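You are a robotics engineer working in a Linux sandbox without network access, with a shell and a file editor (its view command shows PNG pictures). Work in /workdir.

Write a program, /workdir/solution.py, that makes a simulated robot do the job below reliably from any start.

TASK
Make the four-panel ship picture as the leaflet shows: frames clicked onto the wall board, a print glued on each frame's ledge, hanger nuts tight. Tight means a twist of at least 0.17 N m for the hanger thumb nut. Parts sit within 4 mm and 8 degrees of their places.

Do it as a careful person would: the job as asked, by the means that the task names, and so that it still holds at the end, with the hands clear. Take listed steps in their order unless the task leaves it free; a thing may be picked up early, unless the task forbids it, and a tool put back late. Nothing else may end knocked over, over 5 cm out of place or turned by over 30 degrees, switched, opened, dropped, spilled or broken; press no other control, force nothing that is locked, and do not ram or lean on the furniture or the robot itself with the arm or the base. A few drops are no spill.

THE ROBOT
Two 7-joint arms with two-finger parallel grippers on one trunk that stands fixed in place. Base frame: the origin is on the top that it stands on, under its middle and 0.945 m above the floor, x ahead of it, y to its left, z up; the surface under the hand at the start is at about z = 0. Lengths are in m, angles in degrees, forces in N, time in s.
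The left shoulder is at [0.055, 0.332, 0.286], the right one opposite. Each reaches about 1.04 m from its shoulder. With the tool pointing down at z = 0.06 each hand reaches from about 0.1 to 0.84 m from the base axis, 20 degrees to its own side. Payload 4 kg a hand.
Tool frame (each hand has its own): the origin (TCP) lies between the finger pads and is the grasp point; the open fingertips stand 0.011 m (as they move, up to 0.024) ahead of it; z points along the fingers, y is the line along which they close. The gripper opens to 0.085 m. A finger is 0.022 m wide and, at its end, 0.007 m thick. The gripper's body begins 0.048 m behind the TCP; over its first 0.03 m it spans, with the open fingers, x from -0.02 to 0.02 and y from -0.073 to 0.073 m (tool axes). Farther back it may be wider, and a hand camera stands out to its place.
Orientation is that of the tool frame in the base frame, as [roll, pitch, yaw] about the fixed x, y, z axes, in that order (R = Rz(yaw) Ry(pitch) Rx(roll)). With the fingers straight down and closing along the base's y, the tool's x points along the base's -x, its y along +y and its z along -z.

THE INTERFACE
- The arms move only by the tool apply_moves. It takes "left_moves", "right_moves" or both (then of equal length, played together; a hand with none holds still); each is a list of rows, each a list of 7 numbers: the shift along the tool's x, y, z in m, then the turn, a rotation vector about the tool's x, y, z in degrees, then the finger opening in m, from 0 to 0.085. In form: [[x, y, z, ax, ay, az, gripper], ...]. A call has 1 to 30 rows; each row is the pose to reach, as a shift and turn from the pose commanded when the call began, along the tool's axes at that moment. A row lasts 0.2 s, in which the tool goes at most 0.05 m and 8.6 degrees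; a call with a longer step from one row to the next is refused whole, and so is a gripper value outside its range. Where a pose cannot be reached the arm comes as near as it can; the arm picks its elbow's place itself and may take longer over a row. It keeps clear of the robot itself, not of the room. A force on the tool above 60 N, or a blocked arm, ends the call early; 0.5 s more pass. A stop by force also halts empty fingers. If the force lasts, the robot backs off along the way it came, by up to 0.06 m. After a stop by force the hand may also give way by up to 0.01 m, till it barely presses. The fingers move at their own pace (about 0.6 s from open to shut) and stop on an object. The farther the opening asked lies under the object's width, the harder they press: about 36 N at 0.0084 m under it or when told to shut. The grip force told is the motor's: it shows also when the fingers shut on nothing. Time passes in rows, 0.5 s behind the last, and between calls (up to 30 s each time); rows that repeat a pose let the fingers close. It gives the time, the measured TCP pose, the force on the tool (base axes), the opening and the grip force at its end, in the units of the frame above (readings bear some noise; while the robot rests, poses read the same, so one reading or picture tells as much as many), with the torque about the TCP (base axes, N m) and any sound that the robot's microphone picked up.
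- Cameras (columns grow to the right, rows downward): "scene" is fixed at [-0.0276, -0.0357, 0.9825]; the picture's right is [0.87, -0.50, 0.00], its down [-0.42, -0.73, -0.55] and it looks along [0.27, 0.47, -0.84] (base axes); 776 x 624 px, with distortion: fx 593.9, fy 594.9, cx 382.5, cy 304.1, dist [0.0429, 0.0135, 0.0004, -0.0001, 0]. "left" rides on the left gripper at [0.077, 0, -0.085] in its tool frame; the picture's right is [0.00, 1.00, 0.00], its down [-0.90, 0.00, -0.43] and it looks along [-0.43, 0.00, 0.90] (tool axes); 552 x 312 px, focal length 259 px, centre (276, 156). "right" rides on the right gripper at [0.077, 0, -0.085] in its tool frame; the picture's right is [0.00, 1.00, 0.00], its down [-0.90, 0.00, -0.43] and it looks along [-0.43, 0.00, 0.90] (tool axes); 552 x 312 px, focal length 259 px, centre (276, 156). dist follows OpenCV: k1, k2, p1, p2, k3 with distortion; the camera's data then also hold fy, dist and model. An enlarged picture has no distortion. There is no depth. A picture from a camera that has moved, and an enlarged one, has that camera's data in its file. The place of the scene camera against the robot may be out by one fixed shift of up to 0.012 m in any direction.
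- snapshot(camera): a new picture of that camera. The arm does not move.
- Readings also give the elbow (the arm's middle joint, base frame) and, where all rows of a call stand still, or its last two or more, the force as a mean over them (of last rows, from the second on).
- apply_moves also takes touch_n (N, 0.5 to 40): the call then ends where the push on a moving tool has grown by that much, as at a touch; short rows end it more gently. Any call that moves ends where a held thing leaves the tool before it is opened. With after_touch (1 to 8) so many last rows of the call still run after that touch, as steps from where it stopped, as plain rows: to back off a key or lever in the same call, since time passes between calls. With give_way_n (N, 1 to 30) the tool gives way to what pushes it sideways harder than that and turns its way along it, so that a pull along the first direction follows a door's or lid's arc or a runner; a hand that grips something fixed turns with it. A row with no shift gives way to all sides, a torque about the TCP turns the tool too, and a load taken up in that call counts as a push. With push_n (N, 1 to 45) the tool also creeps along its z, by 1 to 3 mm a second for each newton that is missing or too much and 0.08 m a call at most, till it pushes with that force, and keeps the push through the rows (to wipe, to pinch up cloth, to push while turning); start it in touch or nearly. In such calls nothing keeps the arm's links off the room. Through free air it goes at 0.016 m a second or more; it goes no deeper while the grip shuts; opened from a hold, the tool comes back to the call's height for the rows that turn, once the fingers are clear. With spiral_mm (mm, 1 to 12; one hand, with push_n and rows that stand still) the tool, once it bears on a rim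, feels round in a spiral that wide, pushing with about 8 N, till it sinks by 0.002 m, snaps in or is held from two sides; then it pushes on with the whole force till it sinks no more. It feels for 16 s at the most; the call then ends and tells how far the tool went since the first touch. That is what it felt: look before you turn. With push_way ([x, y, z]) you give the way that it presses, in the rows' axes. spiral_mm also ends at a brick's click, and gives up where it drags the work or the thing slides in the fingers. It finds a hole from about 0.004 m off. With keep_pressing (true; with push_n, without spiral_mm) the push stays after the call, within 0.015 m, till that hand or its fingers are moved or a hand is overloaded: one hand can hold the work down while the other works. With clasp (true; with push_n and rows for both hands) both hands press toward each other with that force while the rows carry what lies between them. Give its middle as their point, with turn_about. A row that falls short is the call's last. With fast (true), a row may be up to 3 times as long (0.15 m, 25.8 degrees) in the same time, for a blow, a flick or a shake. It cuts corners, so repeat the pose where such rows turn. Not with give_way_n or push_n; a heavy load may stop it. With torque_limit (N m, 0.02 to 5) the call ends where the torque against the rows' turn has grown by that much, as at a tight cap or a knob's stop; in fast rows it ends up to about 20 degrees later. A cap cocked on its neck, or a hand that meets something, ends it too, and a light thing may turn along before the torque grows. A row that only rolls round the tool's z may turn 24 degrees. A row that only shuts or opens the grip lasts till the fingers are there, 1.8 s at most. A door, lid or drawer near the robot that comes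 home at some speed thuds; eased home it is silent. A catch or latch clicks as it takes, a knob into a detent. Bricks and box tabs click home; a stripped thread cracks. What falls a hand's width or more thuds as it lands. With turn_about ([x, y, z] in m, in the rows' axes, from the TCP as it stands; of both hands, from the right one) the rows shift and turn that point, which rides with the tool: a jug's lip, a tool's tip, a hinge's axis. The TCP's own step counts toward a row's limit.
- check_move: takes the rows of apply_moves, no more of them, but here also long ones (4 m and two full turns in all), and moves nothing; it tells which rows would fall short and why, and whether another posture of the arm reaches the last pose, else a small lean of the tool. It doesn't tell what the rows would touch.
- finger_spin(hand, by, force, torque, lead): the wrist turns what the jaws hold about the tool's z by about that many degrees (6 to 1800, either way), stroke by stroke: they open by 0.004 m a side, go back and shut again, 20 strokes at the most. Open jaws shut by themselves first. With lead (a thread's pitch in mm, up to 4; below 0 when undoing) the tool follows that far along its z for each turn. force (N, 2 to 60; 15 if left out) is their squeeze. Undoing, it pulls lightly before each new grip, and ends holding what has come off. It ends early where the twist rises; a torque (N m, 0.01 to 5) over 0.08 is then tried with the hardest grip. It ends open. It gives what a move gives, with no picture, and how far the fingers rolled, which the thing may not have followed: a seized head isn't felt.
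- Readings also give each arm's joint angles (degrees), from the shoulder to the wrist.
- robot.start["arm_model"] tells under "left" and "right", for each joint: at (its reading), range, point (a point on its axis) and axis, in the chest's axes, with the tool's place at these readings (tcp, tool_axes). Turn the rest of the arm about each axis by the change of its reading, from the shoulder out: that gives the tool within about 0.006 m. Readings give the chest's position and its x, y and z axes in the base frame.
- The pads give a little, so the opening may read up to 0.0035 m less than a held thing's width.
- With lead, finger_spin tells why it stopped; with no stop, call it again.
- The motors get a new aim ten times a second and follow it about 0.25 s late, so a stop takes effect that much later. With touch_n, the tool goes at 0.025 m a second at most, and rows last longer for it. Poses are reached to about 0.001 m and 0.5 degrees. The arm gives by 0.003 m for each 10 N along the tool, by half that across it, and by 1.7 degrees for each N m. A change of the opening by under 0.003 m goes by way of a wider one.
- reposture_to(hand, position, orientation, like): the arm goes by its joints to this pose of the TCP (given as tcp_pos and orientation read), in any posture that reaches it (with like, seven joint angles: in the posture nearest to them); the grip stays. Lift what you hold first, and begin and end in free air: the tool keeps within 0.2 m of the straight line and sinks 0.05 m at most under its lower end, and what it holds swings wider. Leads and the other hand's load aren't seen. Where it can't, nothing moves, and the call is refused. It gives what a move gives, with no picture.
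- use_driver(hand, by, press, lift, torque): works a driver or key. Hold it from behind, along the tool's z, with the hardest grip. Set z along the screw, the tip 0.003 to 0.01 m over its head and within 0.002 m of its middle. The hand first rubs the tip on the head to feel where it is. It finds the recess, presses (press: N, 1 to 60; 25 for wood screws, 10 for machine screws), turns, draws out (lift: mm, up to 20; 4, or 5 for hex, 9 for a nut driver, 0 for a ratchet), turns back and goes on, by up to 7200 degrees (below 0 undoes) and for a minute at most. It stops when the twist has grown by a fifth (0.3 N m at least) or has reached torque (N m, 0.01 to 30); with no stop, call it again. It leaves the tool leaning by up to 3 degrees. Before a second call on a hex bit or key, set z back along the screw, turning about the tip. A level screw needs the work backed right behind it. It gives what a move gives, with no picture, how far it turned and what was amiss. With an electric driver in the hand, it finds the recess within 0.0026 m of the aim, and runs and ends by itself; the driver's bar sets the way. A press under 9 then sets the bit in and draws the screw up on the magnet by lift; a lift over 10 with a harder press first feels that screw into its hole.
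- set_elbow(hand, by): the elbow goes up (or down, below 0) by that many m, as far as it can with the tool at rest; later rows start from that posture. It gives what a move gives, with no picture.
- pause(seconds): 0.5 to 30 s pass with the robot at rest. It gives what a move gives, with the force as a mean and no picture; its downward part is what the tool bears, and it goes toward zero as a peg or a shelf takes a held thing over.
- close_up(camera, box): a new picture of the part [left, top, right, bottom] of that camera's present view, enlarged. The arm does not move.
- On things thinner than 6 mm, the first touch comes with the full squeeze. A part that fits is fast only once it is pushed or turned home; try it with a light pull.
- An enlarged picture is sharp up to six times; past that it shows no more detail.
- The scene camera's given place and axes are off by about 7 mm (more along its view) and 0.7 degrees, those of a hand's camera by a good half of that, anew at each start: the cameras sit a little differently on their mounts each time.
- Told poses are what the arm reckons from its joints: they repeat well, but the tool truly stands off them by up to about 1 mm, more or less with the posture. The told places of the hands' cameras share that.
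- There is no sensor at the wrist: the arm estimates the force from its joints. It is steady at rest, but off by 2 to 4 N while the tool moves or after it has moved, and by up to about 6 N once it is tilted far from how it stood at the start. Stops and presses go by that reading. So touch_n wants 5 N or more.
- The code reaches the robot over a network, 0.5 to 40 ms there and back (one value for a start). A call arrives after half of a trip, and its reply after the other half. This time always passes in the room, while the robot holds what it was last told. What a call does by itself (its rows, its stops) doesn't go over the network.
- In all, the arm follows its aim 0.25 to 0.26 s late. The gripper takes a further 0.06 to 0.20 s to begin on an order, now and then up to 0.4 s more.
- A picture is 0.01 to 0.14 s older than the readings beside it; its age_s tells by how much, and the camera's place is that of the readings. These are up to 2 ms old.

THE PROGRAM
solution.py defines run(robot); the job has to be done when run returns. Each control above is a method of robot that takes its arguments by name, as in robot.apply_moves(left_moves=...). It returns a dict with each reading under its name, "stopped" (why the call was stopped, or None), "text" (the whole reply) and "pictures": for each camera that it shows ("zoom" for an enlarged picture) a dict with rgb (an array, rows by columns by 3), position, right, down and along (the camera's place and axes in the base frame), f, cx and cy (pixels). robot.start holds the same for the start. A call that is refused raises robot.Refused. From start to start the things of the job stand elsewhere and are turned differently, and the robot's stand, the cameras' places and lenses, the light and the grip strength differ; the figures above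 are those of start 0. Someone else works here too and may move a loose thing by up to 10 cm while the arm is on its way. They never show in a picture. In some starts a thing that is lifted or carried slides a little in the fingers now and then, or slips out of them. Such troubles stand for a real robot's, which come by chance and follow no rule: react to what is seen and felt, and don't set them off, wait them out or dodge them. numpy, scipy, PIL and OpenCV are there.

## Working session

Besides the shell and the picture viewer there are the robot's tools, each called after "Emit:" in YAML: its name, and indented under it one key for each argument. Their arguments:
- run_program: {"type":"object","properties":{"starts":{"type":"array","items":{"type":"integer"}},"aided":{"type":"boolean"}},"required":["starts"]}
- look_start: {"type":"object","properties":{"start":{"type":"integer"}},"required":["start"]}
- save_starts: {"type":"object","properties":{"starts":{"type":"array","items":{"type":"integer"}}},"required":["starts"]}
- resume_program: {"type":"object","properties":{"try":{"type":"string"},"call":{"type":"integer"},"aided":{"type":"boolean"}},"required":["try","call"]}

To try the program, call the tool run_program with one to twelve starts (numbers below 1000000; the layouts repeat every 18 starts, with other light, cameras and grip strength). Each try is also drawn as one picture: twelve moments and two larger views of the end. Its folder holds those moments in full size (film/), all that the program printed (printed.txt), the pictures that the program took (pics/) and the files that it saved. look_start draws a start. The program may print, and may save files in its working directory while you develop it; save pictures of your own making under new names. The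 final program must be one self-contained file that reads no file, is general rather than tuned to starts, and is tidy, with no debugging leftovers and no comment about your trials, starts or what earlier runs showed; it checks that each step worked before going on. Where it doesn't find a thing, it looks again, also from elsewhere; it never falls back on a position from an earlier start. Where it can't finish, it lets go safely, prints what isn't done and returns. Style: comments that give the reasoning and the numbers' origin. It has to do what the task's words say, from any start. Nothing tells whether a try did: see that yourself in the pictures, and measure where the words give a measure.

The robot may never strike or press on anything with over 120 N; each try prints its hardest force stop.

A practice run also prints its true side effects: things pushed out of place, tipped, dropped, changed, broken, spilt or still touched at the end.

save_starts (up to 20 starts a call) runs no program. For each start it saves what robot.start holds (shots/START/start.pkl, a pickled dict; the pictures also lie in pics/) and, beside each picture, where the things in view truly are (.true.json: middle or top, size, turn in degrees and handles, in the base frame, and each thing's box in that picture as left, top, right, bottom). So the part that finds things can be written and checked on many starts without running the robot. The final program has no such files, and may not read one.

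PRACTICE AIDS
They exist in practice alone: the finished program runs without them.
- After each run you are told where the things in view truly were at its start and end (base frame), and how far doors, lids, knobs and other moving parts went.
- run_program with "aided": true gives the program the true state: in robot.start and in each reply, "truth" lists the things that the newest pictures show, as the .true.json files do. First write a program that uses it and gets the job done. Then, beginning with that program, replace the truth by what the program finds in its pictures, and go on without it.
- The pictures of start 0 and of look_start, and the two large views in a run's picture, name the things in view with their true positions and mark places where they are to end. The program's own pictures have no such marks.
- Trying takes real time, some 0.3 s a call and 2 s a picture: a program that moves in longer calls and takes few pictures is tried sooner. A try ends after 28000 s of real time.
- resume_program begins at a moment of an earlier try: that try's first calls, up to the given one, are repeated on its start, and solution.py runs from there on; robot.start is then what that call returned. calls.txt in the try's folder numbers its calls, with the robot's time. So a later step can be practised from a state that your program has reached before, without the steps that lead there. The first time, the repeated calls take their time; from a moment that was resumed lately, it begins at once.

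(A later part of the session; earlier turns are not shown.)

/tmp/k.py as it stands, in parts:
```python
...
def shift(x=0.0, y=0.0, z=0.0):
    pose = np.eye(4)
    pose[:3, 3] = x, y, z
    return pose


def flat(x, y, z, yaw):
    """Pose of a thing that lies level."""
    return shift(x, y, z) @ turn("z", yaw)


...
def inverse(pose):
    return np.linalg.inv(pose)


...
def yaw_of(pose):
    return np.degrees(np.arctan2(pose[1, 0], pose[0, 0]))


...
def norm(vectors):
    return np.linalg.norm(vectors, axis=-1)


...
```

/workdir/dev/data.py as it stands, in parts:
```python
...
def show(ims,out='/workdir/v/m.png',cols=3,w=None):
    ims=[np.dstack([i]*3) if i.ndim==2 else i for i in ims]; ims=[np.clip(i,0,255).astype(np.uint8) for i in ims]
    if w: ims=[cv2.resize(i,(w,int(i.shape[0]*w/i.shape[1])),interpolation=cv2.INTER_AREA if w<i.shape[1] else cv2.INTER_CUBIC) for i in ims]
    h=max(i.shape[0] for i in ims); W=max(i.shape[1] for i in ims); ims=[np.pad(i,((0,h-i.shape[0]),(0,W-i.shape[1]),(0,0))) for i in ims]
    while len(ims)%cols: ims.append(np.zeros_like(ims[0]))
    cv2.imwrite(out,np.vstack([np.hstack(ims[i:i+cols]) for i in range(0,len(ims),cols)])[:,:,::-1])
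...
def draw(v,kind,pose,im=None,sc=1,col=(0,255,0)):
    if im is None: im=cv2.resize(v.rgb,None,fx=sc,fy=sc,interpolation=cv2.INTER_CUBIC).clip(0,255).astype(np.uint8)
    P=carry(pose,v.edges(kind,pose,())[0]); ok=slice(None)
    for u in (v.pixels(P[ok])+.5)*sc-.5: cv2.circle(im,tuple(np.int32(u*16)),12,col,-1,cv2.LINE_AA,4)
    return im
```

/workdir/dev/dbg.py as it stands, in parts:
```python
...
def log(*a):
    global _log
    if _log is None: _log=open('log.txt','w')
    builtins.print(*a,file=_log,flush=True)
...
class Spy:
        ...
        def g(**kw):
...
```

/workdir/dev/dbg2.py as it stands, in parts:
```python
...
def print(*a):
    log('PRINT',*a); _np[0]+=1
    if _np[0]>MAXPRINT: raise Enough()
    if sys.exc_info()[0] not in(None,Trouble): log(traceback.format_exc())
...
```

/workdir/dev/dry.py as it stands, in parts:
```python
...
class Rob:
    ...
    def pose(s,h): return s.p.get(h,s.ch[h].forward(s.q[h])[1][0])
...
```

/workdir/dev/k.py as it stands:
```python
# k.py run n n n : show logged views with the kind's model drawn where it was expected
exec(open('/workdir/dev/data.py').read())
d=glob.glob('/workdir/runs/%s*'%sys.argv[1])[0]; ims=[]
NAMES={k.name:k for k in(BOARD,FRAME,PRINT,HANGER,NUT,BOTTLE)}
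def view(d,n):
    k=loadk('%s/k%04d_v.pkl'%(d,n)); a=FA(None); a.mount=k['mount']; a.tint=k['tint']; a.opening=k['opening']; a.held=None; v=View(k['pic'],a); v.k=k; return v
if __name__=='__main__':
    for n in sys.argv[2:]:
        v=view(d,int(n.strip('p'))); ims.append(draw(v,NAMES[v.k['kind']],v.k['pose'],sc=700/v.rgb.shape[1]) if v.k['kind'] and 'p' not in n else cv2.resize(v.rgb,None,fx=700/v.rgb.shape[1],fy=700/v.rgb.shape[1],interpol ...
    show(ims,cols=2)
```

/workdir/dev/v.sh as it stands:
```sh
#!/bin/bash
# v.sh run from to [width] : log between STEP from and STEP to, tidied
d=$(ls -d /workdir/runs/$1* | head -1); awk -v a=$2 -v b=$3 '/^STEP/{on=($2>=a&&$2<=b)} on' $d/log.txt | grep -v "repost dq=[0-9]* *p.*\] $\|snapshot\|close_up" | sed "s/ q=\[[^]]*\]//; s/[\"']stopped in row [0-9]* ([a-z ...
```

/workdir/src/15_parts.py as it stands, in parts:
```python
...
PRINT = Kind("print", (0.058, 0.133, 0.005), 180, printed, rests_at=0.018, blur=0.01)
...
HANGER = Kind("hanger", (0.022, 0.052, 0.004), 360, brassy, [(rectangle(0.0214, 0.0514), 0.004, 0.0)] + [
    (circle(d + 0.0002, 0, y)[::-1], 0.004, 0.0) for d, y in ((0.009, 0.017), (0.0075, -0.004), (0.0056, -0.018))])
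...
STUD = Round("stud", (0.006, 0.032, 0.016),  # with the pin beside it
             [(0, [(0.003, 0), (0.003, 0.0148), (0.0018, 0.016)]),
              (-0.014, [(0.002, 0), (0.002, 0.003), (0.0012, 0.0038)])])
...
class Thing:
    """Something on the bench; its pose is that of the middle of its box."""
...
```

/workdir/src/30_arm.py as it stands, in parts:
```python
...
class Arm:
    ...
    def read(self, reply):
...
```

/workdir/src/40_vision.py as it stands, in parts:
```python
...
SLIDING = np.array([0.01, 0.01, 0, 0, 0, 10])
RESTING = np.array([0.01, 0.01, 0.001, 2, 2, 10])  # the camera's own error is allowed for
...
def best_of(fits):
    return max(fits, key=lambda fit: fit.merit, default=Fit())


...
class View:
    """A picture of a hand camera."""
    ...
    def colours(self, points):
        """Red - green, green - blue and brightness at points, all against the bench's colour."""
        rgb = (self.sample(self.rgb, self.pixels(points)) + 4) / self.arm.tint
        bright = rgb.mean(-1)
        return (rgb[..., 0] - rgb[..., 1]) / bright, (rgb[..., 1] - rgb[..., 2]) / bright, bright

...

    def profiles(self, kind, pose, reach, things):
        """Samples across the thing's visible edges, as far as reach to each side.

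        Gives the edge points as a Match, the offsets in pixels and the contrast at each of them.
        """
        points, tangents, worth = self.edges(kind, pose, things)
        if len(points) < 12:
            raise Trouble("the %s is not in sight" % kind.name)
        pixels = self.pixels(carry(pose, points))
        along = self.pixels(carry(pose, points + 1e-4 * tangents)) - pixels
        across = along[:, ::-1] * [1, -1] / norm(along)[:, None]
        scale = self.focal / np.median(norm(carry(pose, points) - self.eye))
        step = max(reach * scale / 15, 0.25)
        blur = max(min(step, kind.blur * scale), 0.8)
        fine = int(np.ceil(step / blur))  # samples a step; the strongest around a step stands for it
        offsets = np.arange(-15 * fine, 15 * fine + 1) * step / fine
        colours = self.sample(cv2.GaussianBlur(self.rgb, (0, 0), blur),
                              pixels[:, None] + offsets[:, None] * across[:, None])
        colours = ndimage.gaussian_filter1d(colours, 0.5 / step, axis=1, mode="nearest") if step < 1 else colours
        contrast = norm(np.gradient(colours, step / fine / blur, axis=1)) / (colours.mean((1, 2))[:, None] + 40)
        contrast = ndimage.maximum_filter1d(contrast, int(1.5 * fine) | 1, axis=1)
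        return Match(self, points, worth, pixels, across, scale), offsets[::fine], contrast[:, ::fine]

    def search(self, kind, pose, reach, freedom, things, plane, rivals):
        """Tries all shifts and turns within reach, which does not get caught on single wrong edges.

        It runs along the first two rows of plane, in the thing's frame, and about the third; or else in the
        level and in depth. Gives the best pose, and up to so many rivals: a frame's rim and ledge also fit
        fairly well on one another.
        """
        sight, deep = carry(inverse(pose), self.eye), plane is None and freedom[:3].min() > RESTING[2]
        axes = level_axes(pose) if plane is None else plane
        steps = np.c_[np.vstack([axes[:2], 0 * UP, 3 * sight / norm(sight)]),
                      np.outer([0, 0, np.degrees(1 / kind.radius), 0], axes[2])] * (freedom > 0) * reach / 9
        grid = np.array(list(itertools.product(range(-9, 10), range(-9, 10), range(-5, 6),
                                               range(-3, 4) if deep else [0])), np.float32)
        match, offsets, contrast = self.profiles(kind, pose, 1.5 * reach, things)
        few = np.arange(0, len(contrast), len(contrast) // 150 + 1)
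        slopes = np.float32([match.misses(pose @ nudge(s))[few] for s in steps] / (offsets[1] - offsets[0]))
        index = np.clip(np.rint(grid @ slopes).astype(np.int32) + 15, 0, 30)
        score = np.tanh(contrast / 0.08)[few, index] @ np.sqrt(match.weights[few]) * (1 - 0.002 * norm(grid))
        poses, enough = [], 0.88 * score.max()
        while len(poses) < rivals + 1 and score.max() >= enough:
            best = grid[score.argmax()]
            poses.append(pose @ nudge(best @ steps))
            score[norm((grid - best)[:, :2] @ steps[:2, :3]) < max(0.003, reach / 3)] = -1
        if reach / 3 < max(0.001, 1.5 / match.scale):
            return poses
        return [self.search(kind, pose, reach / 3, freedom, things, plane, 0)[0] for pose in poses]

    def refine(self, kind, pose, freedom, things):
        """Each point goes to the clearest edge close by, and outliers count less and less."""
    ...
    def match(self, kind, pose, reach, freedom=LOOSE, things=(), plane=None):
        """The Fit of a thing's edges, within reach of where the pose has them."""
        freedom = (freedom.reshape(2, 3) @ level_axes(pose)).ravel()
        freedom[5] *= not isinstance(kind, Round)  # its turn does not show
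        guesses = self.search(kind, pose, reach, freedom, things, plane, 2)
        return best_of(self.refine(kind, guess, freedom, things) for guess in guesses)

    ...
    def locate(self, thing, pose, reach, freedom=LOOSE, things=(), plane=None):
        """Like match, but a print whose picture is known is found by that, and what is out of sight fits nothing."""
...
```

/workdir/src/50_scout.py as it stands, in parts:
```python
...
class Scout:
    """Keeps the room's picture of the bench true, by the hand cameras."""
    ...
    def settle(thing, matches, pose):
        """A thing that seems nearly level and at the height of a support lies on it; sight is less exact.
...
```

```bash
cd /workdir; sed -n '78,188p' src/20_kin.py; dev/v.sh 040_start176 15 15 260 | grep "#43[89]\|#440" | sed "s/'push_way[^]]*\]//"; python3 - <<'E'
import re,glob
for f in sorted(glob.glob('runs/03[789]*/log.txt')+glob.glob('runs/04*/log.txt')):
    step=None; out=[]
    for l in open(f,errors='ignore'):
        if l.startswith('STEP'): step=l.split(' call')[0][5:]
        if 'push_n' in l and step and re.match(r'\d+ put on',step): out.append(step.split(' on ')[1]+(' spiral' if 'spiral_mm' in l else ' press'))
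    if out: print(f[5:-8],out)
E
```

```text
    [0, 0, -0.26, 0.044], [0, 0, -0.21, 0.042], [0, 0, -0.16, 0.042], [0, 0, -0.12, 0.043],
    [0, 0, -0.085, 0.039], [0.052, 0.026, -0.155, 0.026], [0.052, -0.026, -0.155, 0.026],
    [0.05, 0, -0.11, 0.02], [0.083, 0, -0.096, 0.024]])
BODY_BALLS = len(LINK_RADII) + len(HAND_BALLS)  # all further ones are fingers or what they hold
NO_LOAD = np.empty((0, 4))


def hand_balls(opening, load=NO_LOAD):
    half, tip = opening / 2, tip_ahead(opening)
    finger = [[0, 0.03 + 0.55 * half, -0.055, 0.022], [0, half + 0.012, tip - 0.048, 0.017],
              [0, half + 0.004, tip - 0.024, 0.011]]
    finger += [[x, half + 0.0035, tip - 0.004, 0.004] for x in (-0.007, 0, 0.007)]
    return np.vstack([HAND_BALLS, finger, np.multiply(finger, [1, -1, 1, 1]), load])


def fingertips(tools, *openings):
    """Corners of the fingers' ends, for one tool pose or several."""
    corners = [[x, side * (opening / 2 + y), tip_ahead(opening), 1] for opening in openings
               for x in (-0.011, 0.011) for y in (0, 0.007) for side in (1, -1)]
    return (corners @ np.swapaxes(tools, -1, -2))[..., :3]


def box_balls(pose, size):
    """Balls that roughly fill a box."""
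    radius = max(min(size) / 2, 0.008)
    rows = [np.linspace(-1, 1, int(s / 0.04) + 2) * (s - radius) / 2 if s > 2.1 * radius else [0] for s in size]
    return np.array([[*carry(pose, point), radius] for point in itertools.product(*rows)])


def to_segment(points, a, b):
    a, b = np.asarray(a, float), np.asarray(b, float)
    along = np.clip(((points - a) * (b - a)).sum(-1) / ((b - a) ** 2).sum(-1), 0, 1)
    return norm(points - a - along[..., None] * (b - a))


def to_box(points, pose, size):
    beyond = np.abs(carry(inverse(pose), points)) - np.divide(size, 2)
    return norm(np.maximum(beyond, 0)) + np.minimum(beyond.max(-1), 0)


class Room:
    """What the arms have to keep clear of."""

    CLUTTER = 0.04  # no flat thing on the bench stands higher: a frame on the board is 0.036

    def __init__(self):
        self.leaflet = None  # middle of its foot, x pointing to the wall behind it
        self.things = []
        self.arms = []

    def over(self, thing, pose):
        """The things that reach higher than this one does at that pose, and so may hide a part of it."""
        return [t for t in self.things if t is not thing and t.top > pose[2, 3] + thing.kind.rise(pose)]

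    def under(self, thing, pose):
        """The thing, and all that lies lower than it does at that pose."""
        return [t for t in self.things if t is thing or t.top < pose[2, 3] - thing.kind.rise(pose) + 0.002]

    def distance(self, points, skip):
        """From points to the wall, the leaflets, the robot's mast and the standing bottle."""
        # Until the leaflet is seen, it may stand anywhere along a wall that is close by.
        foot = shift(0.39) if self.leaflet is None else self.leaflet
        x, y, z = np.moveaxis(carry(inverse(foot), points), -1, 0)
        # The sheet, 0.42 wide, leans back at 62 degrees up to 0.265; its stand reaches 0.193 back
        # to the wall. The leaflet of the next job begins 0.8 to the right.
        beside = -1.0 if self.leaflet is None else np.minimum(np.abs(y) - 0.212, y + 0.8)
        found = np.maximum(np.maximum(0.475 * z - 0.88 * x, z - 0.268), beside)
        found = np.minimum(found, foot[0, 3] + 0.195 - points[..., 0])
        if self.leaflet is not None:
            found = np.minimum(found, 1.0 - y)  # the side wall
        for a, b, radius in (([0.06, 0, 0.09], [-0.08, 0, 0.07], 0.05),
                             ([0, 0, 0.1], [-0.25, 0, 0.95], 0.04),
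                             ([-0.15, -0.05, 0.95], [-0.15, 0.05, 0.95], 0.13)):
            found = np.minimum(found, to_segment(points, a, b) - radius)
        for thing in self.things:
            if thing.size[2] > self.CLUTTER and thing not in skip:
                found = np.minimum(found, to_box(points, thing.pose, thing.size))
        return found

    def clearance(self, arm, joints, balls, working=False, skip=()):
        """Least free distance for each posture.

        On the way the whole arm has to stay over the clutter. When working, fingers and load may go
        down between the things; those in skip are the ones that they are meant to touch.
        """
        places, tool = arm.chain.forward(joints)
        along = np.linspace(0, 1, 7)[1:, None]
        links = [places[:, None, i] + along * (places[:, None, i + 2] - places[:, None, i])
                 for i in (1, 3)]
        hand = balls[:, :3] @ np.swapaxes(tool[:, :3, :3], 1, 2) + tool[:, None, :3, 3]
        points = np.concatenate(links + [hand], 1)
        radii = np.r_[LINK_RADII, balls[:, 3]]
        found = self.distance(points, skip)
        for other in self.arms:
            if other is arm:
                column = to_segment(hand, arm.chain.foot * [1, 1, 0], places[0, 1]) - FOOT_RADIUS
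                upper = to_segment(hand, places[:, None, 1], places[:, None, 3]) - 0.055
                found[:, len(LINK_RADII):] = np.minimum(found[:, len(LINK_RADII):],
                                                        np.minimum(column, upper))
            else:  # an arm in skip is going to be parked by then
                for a, b, radius in other.capsules(other.home if other in skip else other.joints):
                    found = np.minimum(found, to_segment(points, a, b) - radius)
        if not working:
            return (np.minimum(found, points[..., 2] - self.CLUTTER) - radii).min(1)
        found[:, :BODY_BALLS] = np.minimum(found, points[..., 2] - 0.015)[:, :BODY_BALLS]
        for thing in self.things:
            if thing not in skip:
                # Next to low things, whose places are well known, 8 mm less room will do.
                near = to_box(hand, thing.pose, thing.size) + 0.008
                found[:, len(LINK_RADII):] = np.minimum(found[:, len(LINK_RADII):], near)
        return (found - radii).min(1)
  #438 l t=861 19r[-5.8,0,27.4,0,0,0,0.0] T6 p=[423.2,316.7,57.4] f=[-0.5,0.9,1.0] w=22.0 gf=29.3 tz=0.17 [TOUCH
  #439 l t=863 6r[0,0,0,0,0,0,0.0] {'push_n': 8,} p=[423.6,316.6,56.2] f=[0.6,2.1,6.3] w=22.0 gf=28.9 tz=-0.02 
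  #440 l t=868 6r[0,0,0,0,0,0,0.0] {'push_n': 8,,'spiral_mm': 3} p=[423.9,319.5,53.4] f=[0.3,0.8,1.0] w=4.0 gf=25.4 tz=0.14 ['the left tool went since the first touch: [0.0002,0.0029,-0
037_start113 ['nut 2 spiral']
037_start127 ['hanger 2 spiral']
037_start129 ['hanger 1 spiral', 'hanger 2 spiral', 'hanger 2 spiral', 'nut 1 spiral', 'nut 2 spiral']
037_start130 ['hanger 1 spiral', 'hanger 2 spiral', 'nut 1 spiral', 'nut 1 spiral', 'nut 1 spiral', 'nut 2 spiral', 'nut 2 spiral']
037_start133 ['nut 1 spiral']
037_start134 ['hanger 1 spiral', 'nut 1 spiral', 'nut 2 spiral', 'nut 2 spiral']
037_start137 ['nut 1 spiral', 'nut 1 spiral', 'nut 2 spiral']
037_start138 ['hanger 1 spiral', 'hanger 1 spiral', 'hanger 1 spiral', 'nut 1 spiral', 'nut 1 spiral', 'nut 1 spiral', 'nut 1 spiral', 'nut 1 spiral', 'nut 1 spiral', 'nut 1 spiral', 'nut 1 spiral', 'nut 1 spiral']
038_start150 ['hanger 2 spiral', 'nut 2 spiral']
038_start158 ['hanger 1 spiral']
038_start159 ['nut 1 spiral', 'nut 2 spiral']
038_start54 ['hanger 1 spiral']
038_start72 ['nut 2 spiral']
039_start153 ['hanger 1 press', 'hanger 1 spiral', 'nut 1 press', 'nut 1 spiral']
039_start156 ['hanger 1 press', 'hanger 1 spiral', 'hanger 2 press', 'hanger 2 spiral']
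040_start158 ['nut 2 press']
040_start161 ['nut 2 press']
040_start163 ['hanger 1 press', 'nut 1 press']
040_start176 ['hanger 1 press', 'hanger 1 spiral']
040_start178 ['nut 1 press', 'nut 2 press', 'nut 2 spiral']
```

```bash
cd /workdir; cat > dev/t_stud.py <<'E'
import sys; A=sys.argv[1:]; sys.argv=['','035']
exec(open('/workdir/dev/k.py').read().split("if __name__")[0])
import os,re
np.set_printoptions(precision=1,suppress=True)
for f in sorted(glob.glob('/workdir/runs/039*/log.txt')+glob.glob('/workdir/runs/04*/log.txt')):
    d=os.path.dirname(f); L=open(f,errors='ignore').read().split('\n')
    for i,l in enumerate(L):
        if l.startswith('    ~board_by_mark stud'):
            n=int(re.search(r'#(\d+)',L[i-1])[1]); v=view(d,n); g=v.k['pose']
            fit=v.locate(Thing(STUD,g),g,.005,SLIDING)
            # the hanger as it lies after being placed
            j=next((j for j in range(i,min(i+70,len(L))) if '~inspect hanger' in L[j]),None)
            if j is None: continue
            m=int(re.search(r'#(\d+)',L[j-1])[1]) if '#' in L[j-1] else None
            if not m: continue
            u=min([u for u in view(d,m).k['truth'] if u['name']=='brass wall hanger'],key=lambda u:norm(u['centre']-g[:3,3]))
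            S=np.array(u['centre'])-.004*g[:3,1]; sl=[x for x in L[i:j] if 'see_load' in x]; e=eval(re.search(r'truth (\[.*?\])',sl[2])[1]) if len(sl)>2 else [0,0,0]
            est=(fit.pose[:2,3]-S[:2])*1e3; sight=(g[:3,3]-v.eye); 
            print(os.path.basename(d)[:12].ljust(12),n,'prior',(g[:2,3]-S[:2])*1e3,'fit',est,'share %.2f'%fit.share,'load',e,'miss',est-e[:2],'sight',sight*1e3,['spiral' if 'spiral_mm' in x else 'press' for x in L[i:j] if 'push_n' in x])
E
OMP_NUM_THREADS=1 python3 dev/t_stud.py
```

```text
039_start153 424 prior [ 23.  -43.6] fit [ 20.7 -44.3] share 0.97 load [0, 0, 0] miss [ 20.7 -44.3] sight [  72.3   -1.6 -161.5] []
039_start153 509 prior [0.5 2.5] fit [-0.1  2.6] share 0.96 load [0.7, 0.1, 0.8] miss [-0.8  2.5] sight [  51.9   -2.9 -177.4] ['press', 'spiral']
039_start153 535 prior [1.4 0.7] fit [ 0.3 -0.2] share 0.89 load [-0.1, -0.8, 0.1] miss [0.4 0.6] sight [  51.6   -2.1 -178. ] []
039_start156 436 prior [-1.7  3. ] fit [ 1.8 -0.1] share 0.87 load [2.2, -0.0, 0.1] miss [-0.4 -0.1] sight [  67.    12.5 -152.7] ['press', 'spiral']
039_start156 461 prior [-0.8  3.2] fit [1.4 0.8] share 0.98 load [2.4, -0.3, 0.4] miss [-1.   1.1] sight [  93.2   14.8 -136.9] ['press', 'spiral']
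039_start162 424 prior [-0.7  0.6] fit [-0.5 -0.3] share 0.91 load [-1.0, 0.2, 2.4] miss [ 0.5 -0.5] sight [  72.3    1.8 -160.6] []
039_start162 449 prior [0.  1.7] fit [-0.2  0.7] share 0.85 load [-0.4, -0.6, 1.9] miss [0.2 1.3] sight [  51.9    2.  -176.2] []
039_start169 474 prior [-0.2 -1.8] fit [ 0.8 -0.6] share 0.68 load [2.8, -0.8, 1.1] miss [-2.   0.2] sight [-104.3    0.  -124.6] []
039_start169 498 prior [-1.2 -2.3] fit [0.7 0. ] share 0.89 load [0.1, -0.5, 1.3] miss [0.6 0.5] sight [  81.3    1.5 -160.9] []
039_start172 515 prior [ 1.8 -2.8] fit [ 1. -1.] share 0.91 load [0.6, -1.1, 1.5] miss [0.4 0.1] sight [  76.     0.8 -164.9] []
039_start172 539 prior [ 1.7 -0.3] fit [ 0.7 -0.1] share 0.80 load [3.2, -0.3, -5.6] miss [-2.5  0.2] sight [  54.2    1.3 -181.7] []
039_start72  53 prior [-0.3 -0.8] fit [-0.2  0. ] share 0.88 load [0.5, 0.3, -0.5] miss [-0.7 -0.3] sight [  72.9   -3.3 -166.2] []
039_start72  76 prior [1.4 0.8] fit [0.2 0.4] share 0.92 load [1.8, 0.2, -2.5] miss [-1.6  0.2] sight [  50.2   -3.  -182. ] []
040_start158 446 prior [ 102.8 -125.3] fit [ 103.2 -125.5] share 0.94 load [0, 0, 0] miss [ 103.2 -125.5] sight [  50.9    2.1 -167.4] []
040_start158 469 prior [2.1 0.1] fit [ 1.  -0.2] share 0.90 load [0.9, -0.2, -0.2] miss [0.1 0. ] sight [  50.8    1.4 -167.2] []
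040_start158 513 prior [ 0.3 -0.3] fit [ 0.4 -0.4] share 0.88 load [-0.5, -0.0, 0.9] miss [ 0.9 -0.4] sight [  86.1    0.2 -135.8] []
040_start161 434 prior [-1.1 -0.4] fit [-0.9  0.8] share 0.95 load [-1.4, 1.1, 1.6] miss [ 0.5 -0.3] sight [  74.6    1.  -170.2] []
040_start161 459 prior [-0.9  0.2] fit [-0.2  0.6] share 0.82 load [-0.0, 0.6, -1.1] miss [-0.2 -0. ] sight [  74.8    1.2 -170.3] []
040_start163 419 prior [-1. -3.] fit [-1.  -0.8] share 0.85 load [0.1, -1.1, 0.0] miss [-1.1  0.3] sight [  75.9    0.2 -162. ] ['press']
040_start163 445 prior [ 0.2 -2.8] fit [-0.2 -0.6] share 0.92 load [0.0, -0.7, 0.3] miss [-0.2  0.1] sight [  75.7    0.1 -161.9] []
040_start176 422 prior [ -0.7 -15.4] fit [ -0. -18.] share 0.79 load [-0.2, -0.6, 2.3] miss [  0.2 -17.4] sight [  50.8    1.2 -184.8] ['press', 'spiral']
040_start176 459 prior [  0.5 -19.1] fit [ -0.1 -18.6] share 0.88 load [0, 0, 0] miss [ -0.1 -18.6] sight [  83.8   -1.1 -168.8] []
040_start176 479 prior [ -0.3 -18.7] fit [ -0.1 -18.5] share 0.85 load [0, 0, 0] miss [ -0.1 -18.5] sight [  84.1   -0.3 -169.4] []
040_start176 499 prior [ -0.8 -18.1] fit [  0.2 -19.1] share 0.85 load [0, 0, 0] miss [  0.2 -19.1] sight [  83.6   -0.7 -168.9] []
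040_start176 516 prior [ -0.4 -18.5] fit [  0.  -19.1] share 0.88 load [0, 0, 0] miss [  0.  -19.1] sight [  83.8   -0.9 -168.6] []
040_start176 534 prior [ -0.7 -18.3] fit [  0.  -18.6] share 0.87 load [0, 0, 0] miss [  0.  -18.6] sight [  84.3    0.1 -168.6] []
040_start176 554 prior [ -0.3 -18.8] fit [  0.1 -19.1] share 0.86 load [0, 0, 0] miss [  0.1 -19.1] sight [  84.    -2.  -168.9] []
040_start178 451 prior [247.6 -28.7] fit [247.5 -28.4] share 0.66 load [0, 0, 0] miss [247.5 -28.4] sight [  90.2   -1.2 -141.6] []
040_start178 472 prior [-1.2 -2.2] fit [-1.  -1.2] share 0.90 load [0.3, -0.9, 0.1] miss [-1.3 -0.3] sight [  73.8   -0.9 -157.9] []
040_start178 497 prior [-0.6 -0.8] fit [-0.8 -0.3] share 0.91 load [-0.8, -1.1, 1.4] miss [-0.   0.8] sight [  73.8   -1.4 -158.3] []
040_start57  53 prior [ 3.1 -2.7] fit [0.6 0.1] share 0.90 load [-1.0, 0.3, 1.5] miss [ 1.6 -0.2] sight [  90.2   -0.  -144.7] []
040_start57  95 prior [-0.5 -0.8] fit [-0.5 -0.2] share 0.95 load [1.1, 0.0, -0.0] miss [-1.6 -0.2] sight [  52.1    2.1 -177.1] []
040_start72  52 prior [ 1.5 -1.9] fit [ 0.8 -0. ] share 0.94 load [1.2, 0.6, 1.8] miss [-0.4 -0.6] sight [ -48.4    4.1 -182.4] []
040_start72  77 prior [ 1.  -0.1] fit [ 0.8 -0.1] share 0.89 load [2.0, 0.2, -4.5] miss [-1.2 -0.3] sight [  49.9   -3.  -182. ] []
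```

```bash
cd /workdir; dev/v.sh 040_start176 15 15 200 | grep -n "#43[4-7]" ; OMP_NUM_THREADS=1 python3 - <<'E'
import sys; sys.argv=['','035']
exec(open('/workdir/dev/k.py').read().split("if __name__")[0])
d='/workdir/runs/040_start176'; ims=[]
for n in(422,436,442):
    v=view(d,n); print(n,v.tool[:3,3],[(u['name'],u['centre'],u['yaw'],u['tilt']) for u in v.k['truth'] if 'wall' in u['name']],v.k['pose'][:3,3],yaw_of(v.k['pose']), v.k['mount'][:3,3]*1e3)
    v.rgb=255*(v.rgb/255)**.6; ims.append(draw(v,STUD if n==422 else HANGER,v.k['pose'],sc=1.4))
ims.append(cv2.resize(v.rgb*0,None,fx=1.4,fy=1.4)); show(ims,cols=2)
E
```

```text
22:  #437 l t=860 10r[-10.3,-2.5,36.6,0.1,-0.1,0.2,0.0] T6 p=[423.2,316.4,62.1] f=[-0.8,1.1,0.8] w=22.0 gf=28.8 tz=0.11 
422 [0.4217 0.3181 0.1001] [('wall board', [0.324, 0.198, 0.015], -91.0, 0), ('brass wall hanger', [0.151, 0.414, 0.002], -6.0, 0), ('brass wall hanger', [0.318, 0.441, 0.012], -91.0, 0)] [0.4153 0.3186 0.022 ] -90.36661150680823 [-0.4262  2.5118 -7.7241]
436 [0.4212 0.3181 0.1006] [('wall board', [0.324, 0.198, 0.015], -91.0, 0), ('brass wall hanger', [0.151, 0.414, 0.002], -6.0, 0), ('brass wall hanger', [0.419, 0.319, 0.075], -90.0, 3)] [0.4193 0.3181 0.076 ] -90.35996890961398 [-0.4262  2.5118 -7.7241]
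442 [0.4232 0.3158 0.1003] [('wall board', [0.324, 0.197, 0.015], -91.0, 0), ('brass wall hanger', [0.151, 0.414, 0.002], -6.0, 0), ('brass wall hanger', [0.418, 0.317, 0.074], -4.0, 89)] [0.4199 0.316  0.0758] -90.32184219758412 [-0.4262  2.5118 -7.7241]
```

View /workdir/v/m.png

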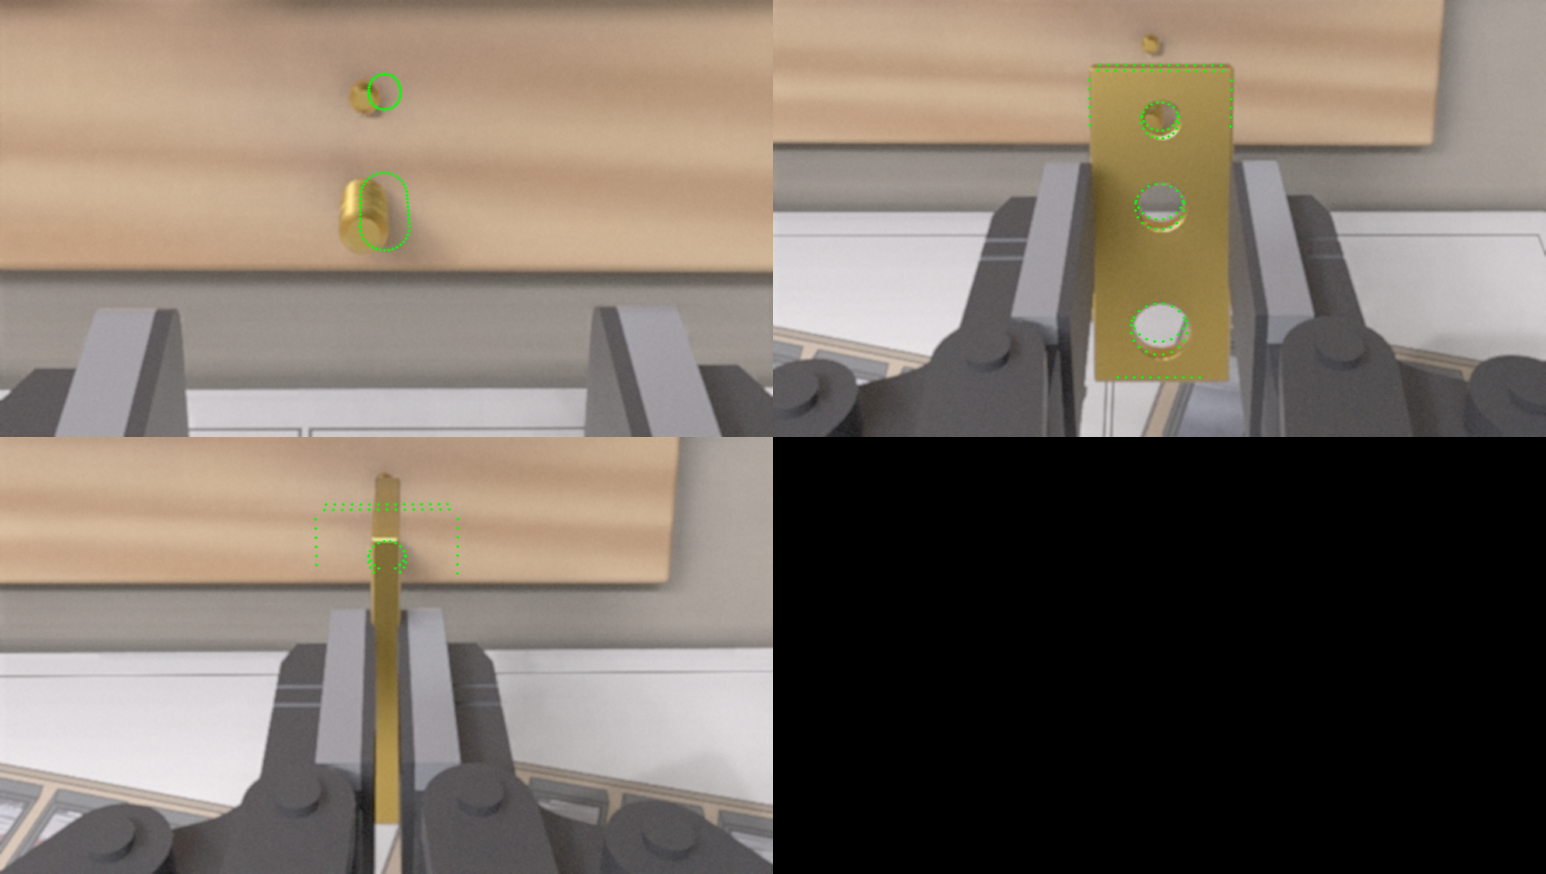

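```bash
cd /workdir
cat > dev/t_print.py <<'E'
import sys; A=sys.argv[1:]; sys.argv=['','035']
exec(open('/workdir/dev/k.py').read().split("if __name__")[0])
import os,re,multiprocessing as mp
def cases():
    for f in sorted(glob.glob('/workdir/runs/03[789]*/log.txt')+glob.glob('/workdir/runs/04*/log.txt')):
        L=open(f,errors='ignore').read().split('\n')
        for i,l in enumerate(L):
            if re.match(r'    ~inspect \w+ print from \[.*, 2[01]\] True',l) and 'close_up' in L[i-1] and 'start122' not in f: yield os.path.dirname(f),int(re.search(r'#(\d+)',L[i-1])[1])
exec(open('/workdir/dev/t_print_v.py').read())
def one(c):
    v=view(*c); g=v.k['pose']; u=min([u for u in v.k['truth'] if u['name'].endswith(' print')],key=lambda u:norm(u['centre']-g[:3,3])); T=flat(*u['centre'],u['yaw'])
    rng=np.random.default_rng(c[1]); G=[g]+[g@shift(rng.uniform(-.002,.002),y) for y in(-.004,.004)]; out=[]
    for f in V:
        r=[]
        for g2 in G:
            x=f(v,g2); p=Scout.settle(Thing(PRINT,g2),x.matches,x.pose); r.append([*((inverse(T)@p)[:2,3]*1e3),x.share,x.merit])
        out.append(r)
    return out
if __name__=='__main__':
    cv2.setNumThreads(1); C=list(cases())
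    with mp.Pool(2) as P: R=np.array(P.map(one,C))
    for i,f in enumerate(V):
        e=R[:,i].reshape(-1,4); d=np.hypot(*e[:,:2].T); print(f.__name__,'rms',np.sqrt((e[:,:2]**2).mean(0)).round(2).tolist(),'bad',(d>4.2).sum(),'of',len(e),'share',np.percentile(e[:,2],[0,1,5,50]).round(2))
    for c,r in zip(C,R):
        if np.hypot(r[...,0],r[...,1]).max()>4.2: print(os.path.basename(c[0]),c[1],*[x[np.abs(x[:,1]).argmax(),1:].round(2).tolist() for x in r])
E
cat > dev/t_print_v.py <<'E'
def go(v,g,r,n):
    f=RESTING; return best_of(v.refine(PRINT,p,f,()) for p in v.search(PRINT,g,r,f,(),None,n))
def old(v,g): return go(v,g,.01,0)
def rivals(v,g): return go(v,g,.01,2)
def near(v,g): return best_of([go(v,g,.01,2),go(v,g,.004,2)])
V=[old,rivals,near]
E
time OMP_NUM_THREADS=1 python3 dev/t_print.py
```

```text
old rms [1.11, 2.12] bad 18 of 348 share [0.55 0.65 0.74 0.98]
rivals rms [1.11, 2.36] bad 21 of 348 share [0.55 0.66 0.78 0.98]
near rms [1.1, 2.25] bad 19 of 348 share [0.55 0.67 0.79 0.99]
038_start157 272 [1.81, 0.79, 0.57] [1.81, 0.79, 0.57] [6.04, 0.85, 0.59]
038_start159 262 [-1.91, 0.91, 0.64] [4.94, 0.82, 0.58] [-1.91, 0.91, 0.64]
038_start161 260 [8.64, 0.78, 0.59] [8.64, 0.78, 0.59] [8.65, 0.79, 0.59]
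039_start161 286 [4.51, 0.73, 0.48] [9.14, 0.75, 0.53] [9.14, 0.76, 0.53]
040_start0 270 [8.97, 0.7, 0.53] [8.97, 0.7, 0.53] [8.97, 0.7, 0.53]
040_start161 269 [8.99, 0.8, 0.6] [8.99, 0.8, 0.6] [8.99, 0.8, 0.6]
040_start178 285 [8.32, 0.65, 0.42] [8.26, 0.66, 0.43] [8.26, 0.66, 0.43]
040_start182 265 [14.44, 0.66, 0.33] [14.44, 0.66, 0.33] [14.44, 0.66, 0.33]
040_start182 271 [1.75, 0.7, 0.5] [9.06, 0.77, 0.53] [9.06, 0.77, 0.53]
real	0m47.646s
user	1m25.274s
sys	0m3.707s
```

```bash
cd /workdir; cat > dev/t_print_v.py <<'E'
import inspect,textwrap
_src=open('/workdir/src/40_vision.py').read(); _a=_src.index('    def profiles'); _body=textwrap.dedent(_src[_a:_src.index('    def search')])
_body=_body.replace("    contrast = ndimage.maximum_filter1d","""    if MODE[0]:
        blue = (colours[..., 2] - colours[..., 0]) / (colours.mean(-1) + 20)
        contrast = MODE[0] * np.tanh(contrast / 0.1) + MODE[1]*np.maximum(SIGN*np.gradient(blue, step / fine / blur, axis=1), 0)
    contrast = ndimage.maximum_filter1d""")
exec(_body); View.profiles=profiles; MODE=[0,0]; SIGN=1
def go(v,g,r,n):
    f=RESTING; return best_of(v.refine(PRINT,p,f,()) for p in v.search(PRINT,g,r,f,(),None,n))
def mk(a,b,s=1):
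    def f(v,g):
        global SIGN
        MODE[:]=a,b; SIGN=s; return go(v,g,.01,2)
    f.__name__='m%s_%s_%s'%(a,b,s); return f
V=[mk(.04,1),mk(.04,1,-1),mk(.03,.6),mk(.03,.6,-1)]
E
time OMP_NUM_THREADS=1 python3 dev/t_print.py | cut -c1-170 | head -20
```

```text
m0.04_1_1 rms [1.3, 1.84] bad 14 of 348 share [0.4  0.51 0.69 0.9 ]
m0.04_1_-1 rms [4.6, 5.45] bad 297 of 348 share [0.5  0.5  0.51 0.74]
m0.03_0.6_1 rms [1.3, 1.87] bad 14 of 348 share [0.39 0.45 0.68 0.89]
m0.03_0.6_-1 rms [2.83, 5.14] bad 257 of 348 share [0.42 0.48 0.56 0.74]
038_start146 274 [0.03, 0.86, 0.6] [-4.97, 0.72, 0.23] [0.04, 0.85, 0.44] [-4.98, 0.71, 0.16]
038_start146 276 [0.27, 0.86, 0.6] [6.27, 0.73, 0.26] [0.29, 0.87, 0.45] [6.25, 0.71, 0.19]
038_start146 278 [0.33, 0.86, 0.64] [6.7, 0.61, 0.25] [0.36, 0.86, 0.47] [6.51, 0.73, 0.17]
038_start146 280 [-0.44, 0.75, 0.54] [-5.51, 0.74, 0.22] [-0.45, 0.73, 0.39] [-5.52, 0.73, 0.16]
038_start150 265 [-0.31, 0.93, 0.67] [-5.32, 0.74, 0.26] [-0.33, 0.94, 0.51] [-0.02, 0.97, 0.19]
038_start150 267 [-1.08, 0.87, 0.66] [-6.19, 0.51, 0.24] [-1.13, 0.88, 0.51] [-6.19, 0.74, 0.17]
038_start150 269 [-0.36, 0.86, 0.6] [5.05, 0.78, 0.29] [-0.36, 0.85, 0.45] [5.03, 0.75, 0.2]
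038_start150 271 [-0.93, 0.92, 0.71] [4.42, 0.78, 0.25] [-0.94, 0.93, 0.53] [4.37, 0.76, 0.18]
038_start153 254 [-0.67, 0.89, 0.66] [-5.69, 0.74, 0.27] [-0.66, 0.89, 0.5] [-5.69, 0.73, 0.19]
038_start153 256 [-1.11, 0.88, 0.62] [4.61, 0.76, 0.28] [-1.1, 0.86, 0.46] [4.57, 0.73, 0.2]
038_start153 258 [-0.65, 0.94, 0.74] [5.03, 0.56, 0.27] [-0.64, 0.95, 0.56] [5.0, 0.76, 0.19]
038_start153 260 [-0.93, 0.85, 0.65] [-6.27, 0.74, 0.24] [-0.94, 0.84, 0.49] [-6.28, 0.73, 0.17]
038_start156 258 [-1.68, 0.91, 0.68] [-6.81, 0.73, 0.28] [-1.69, 0.89, 0.51] [-1.59, 0.95, 0.19]
038_start156 260 [-1.39, 0.89, 0.68] [-6.35, 0.75, 0.25] [-1.4, 0.89, 0.51] [-6.34, 0.74, 0.17]
038_start156 264 [-1.11, 0.93, 0.67] [4.23, 0.79, 0.29] [-1.1, 0.93, 0.51] [4.2, 0.76, 0.2]
038_start157 272 [0.77, 0.91, 0.72] [6.93, 0.83, 0.27] [0.81, 0.92, 0.54] [6.41, 0.78, 0.19]
real	0m54.887s
user	1m41.445s
sys	0m4.470s
```

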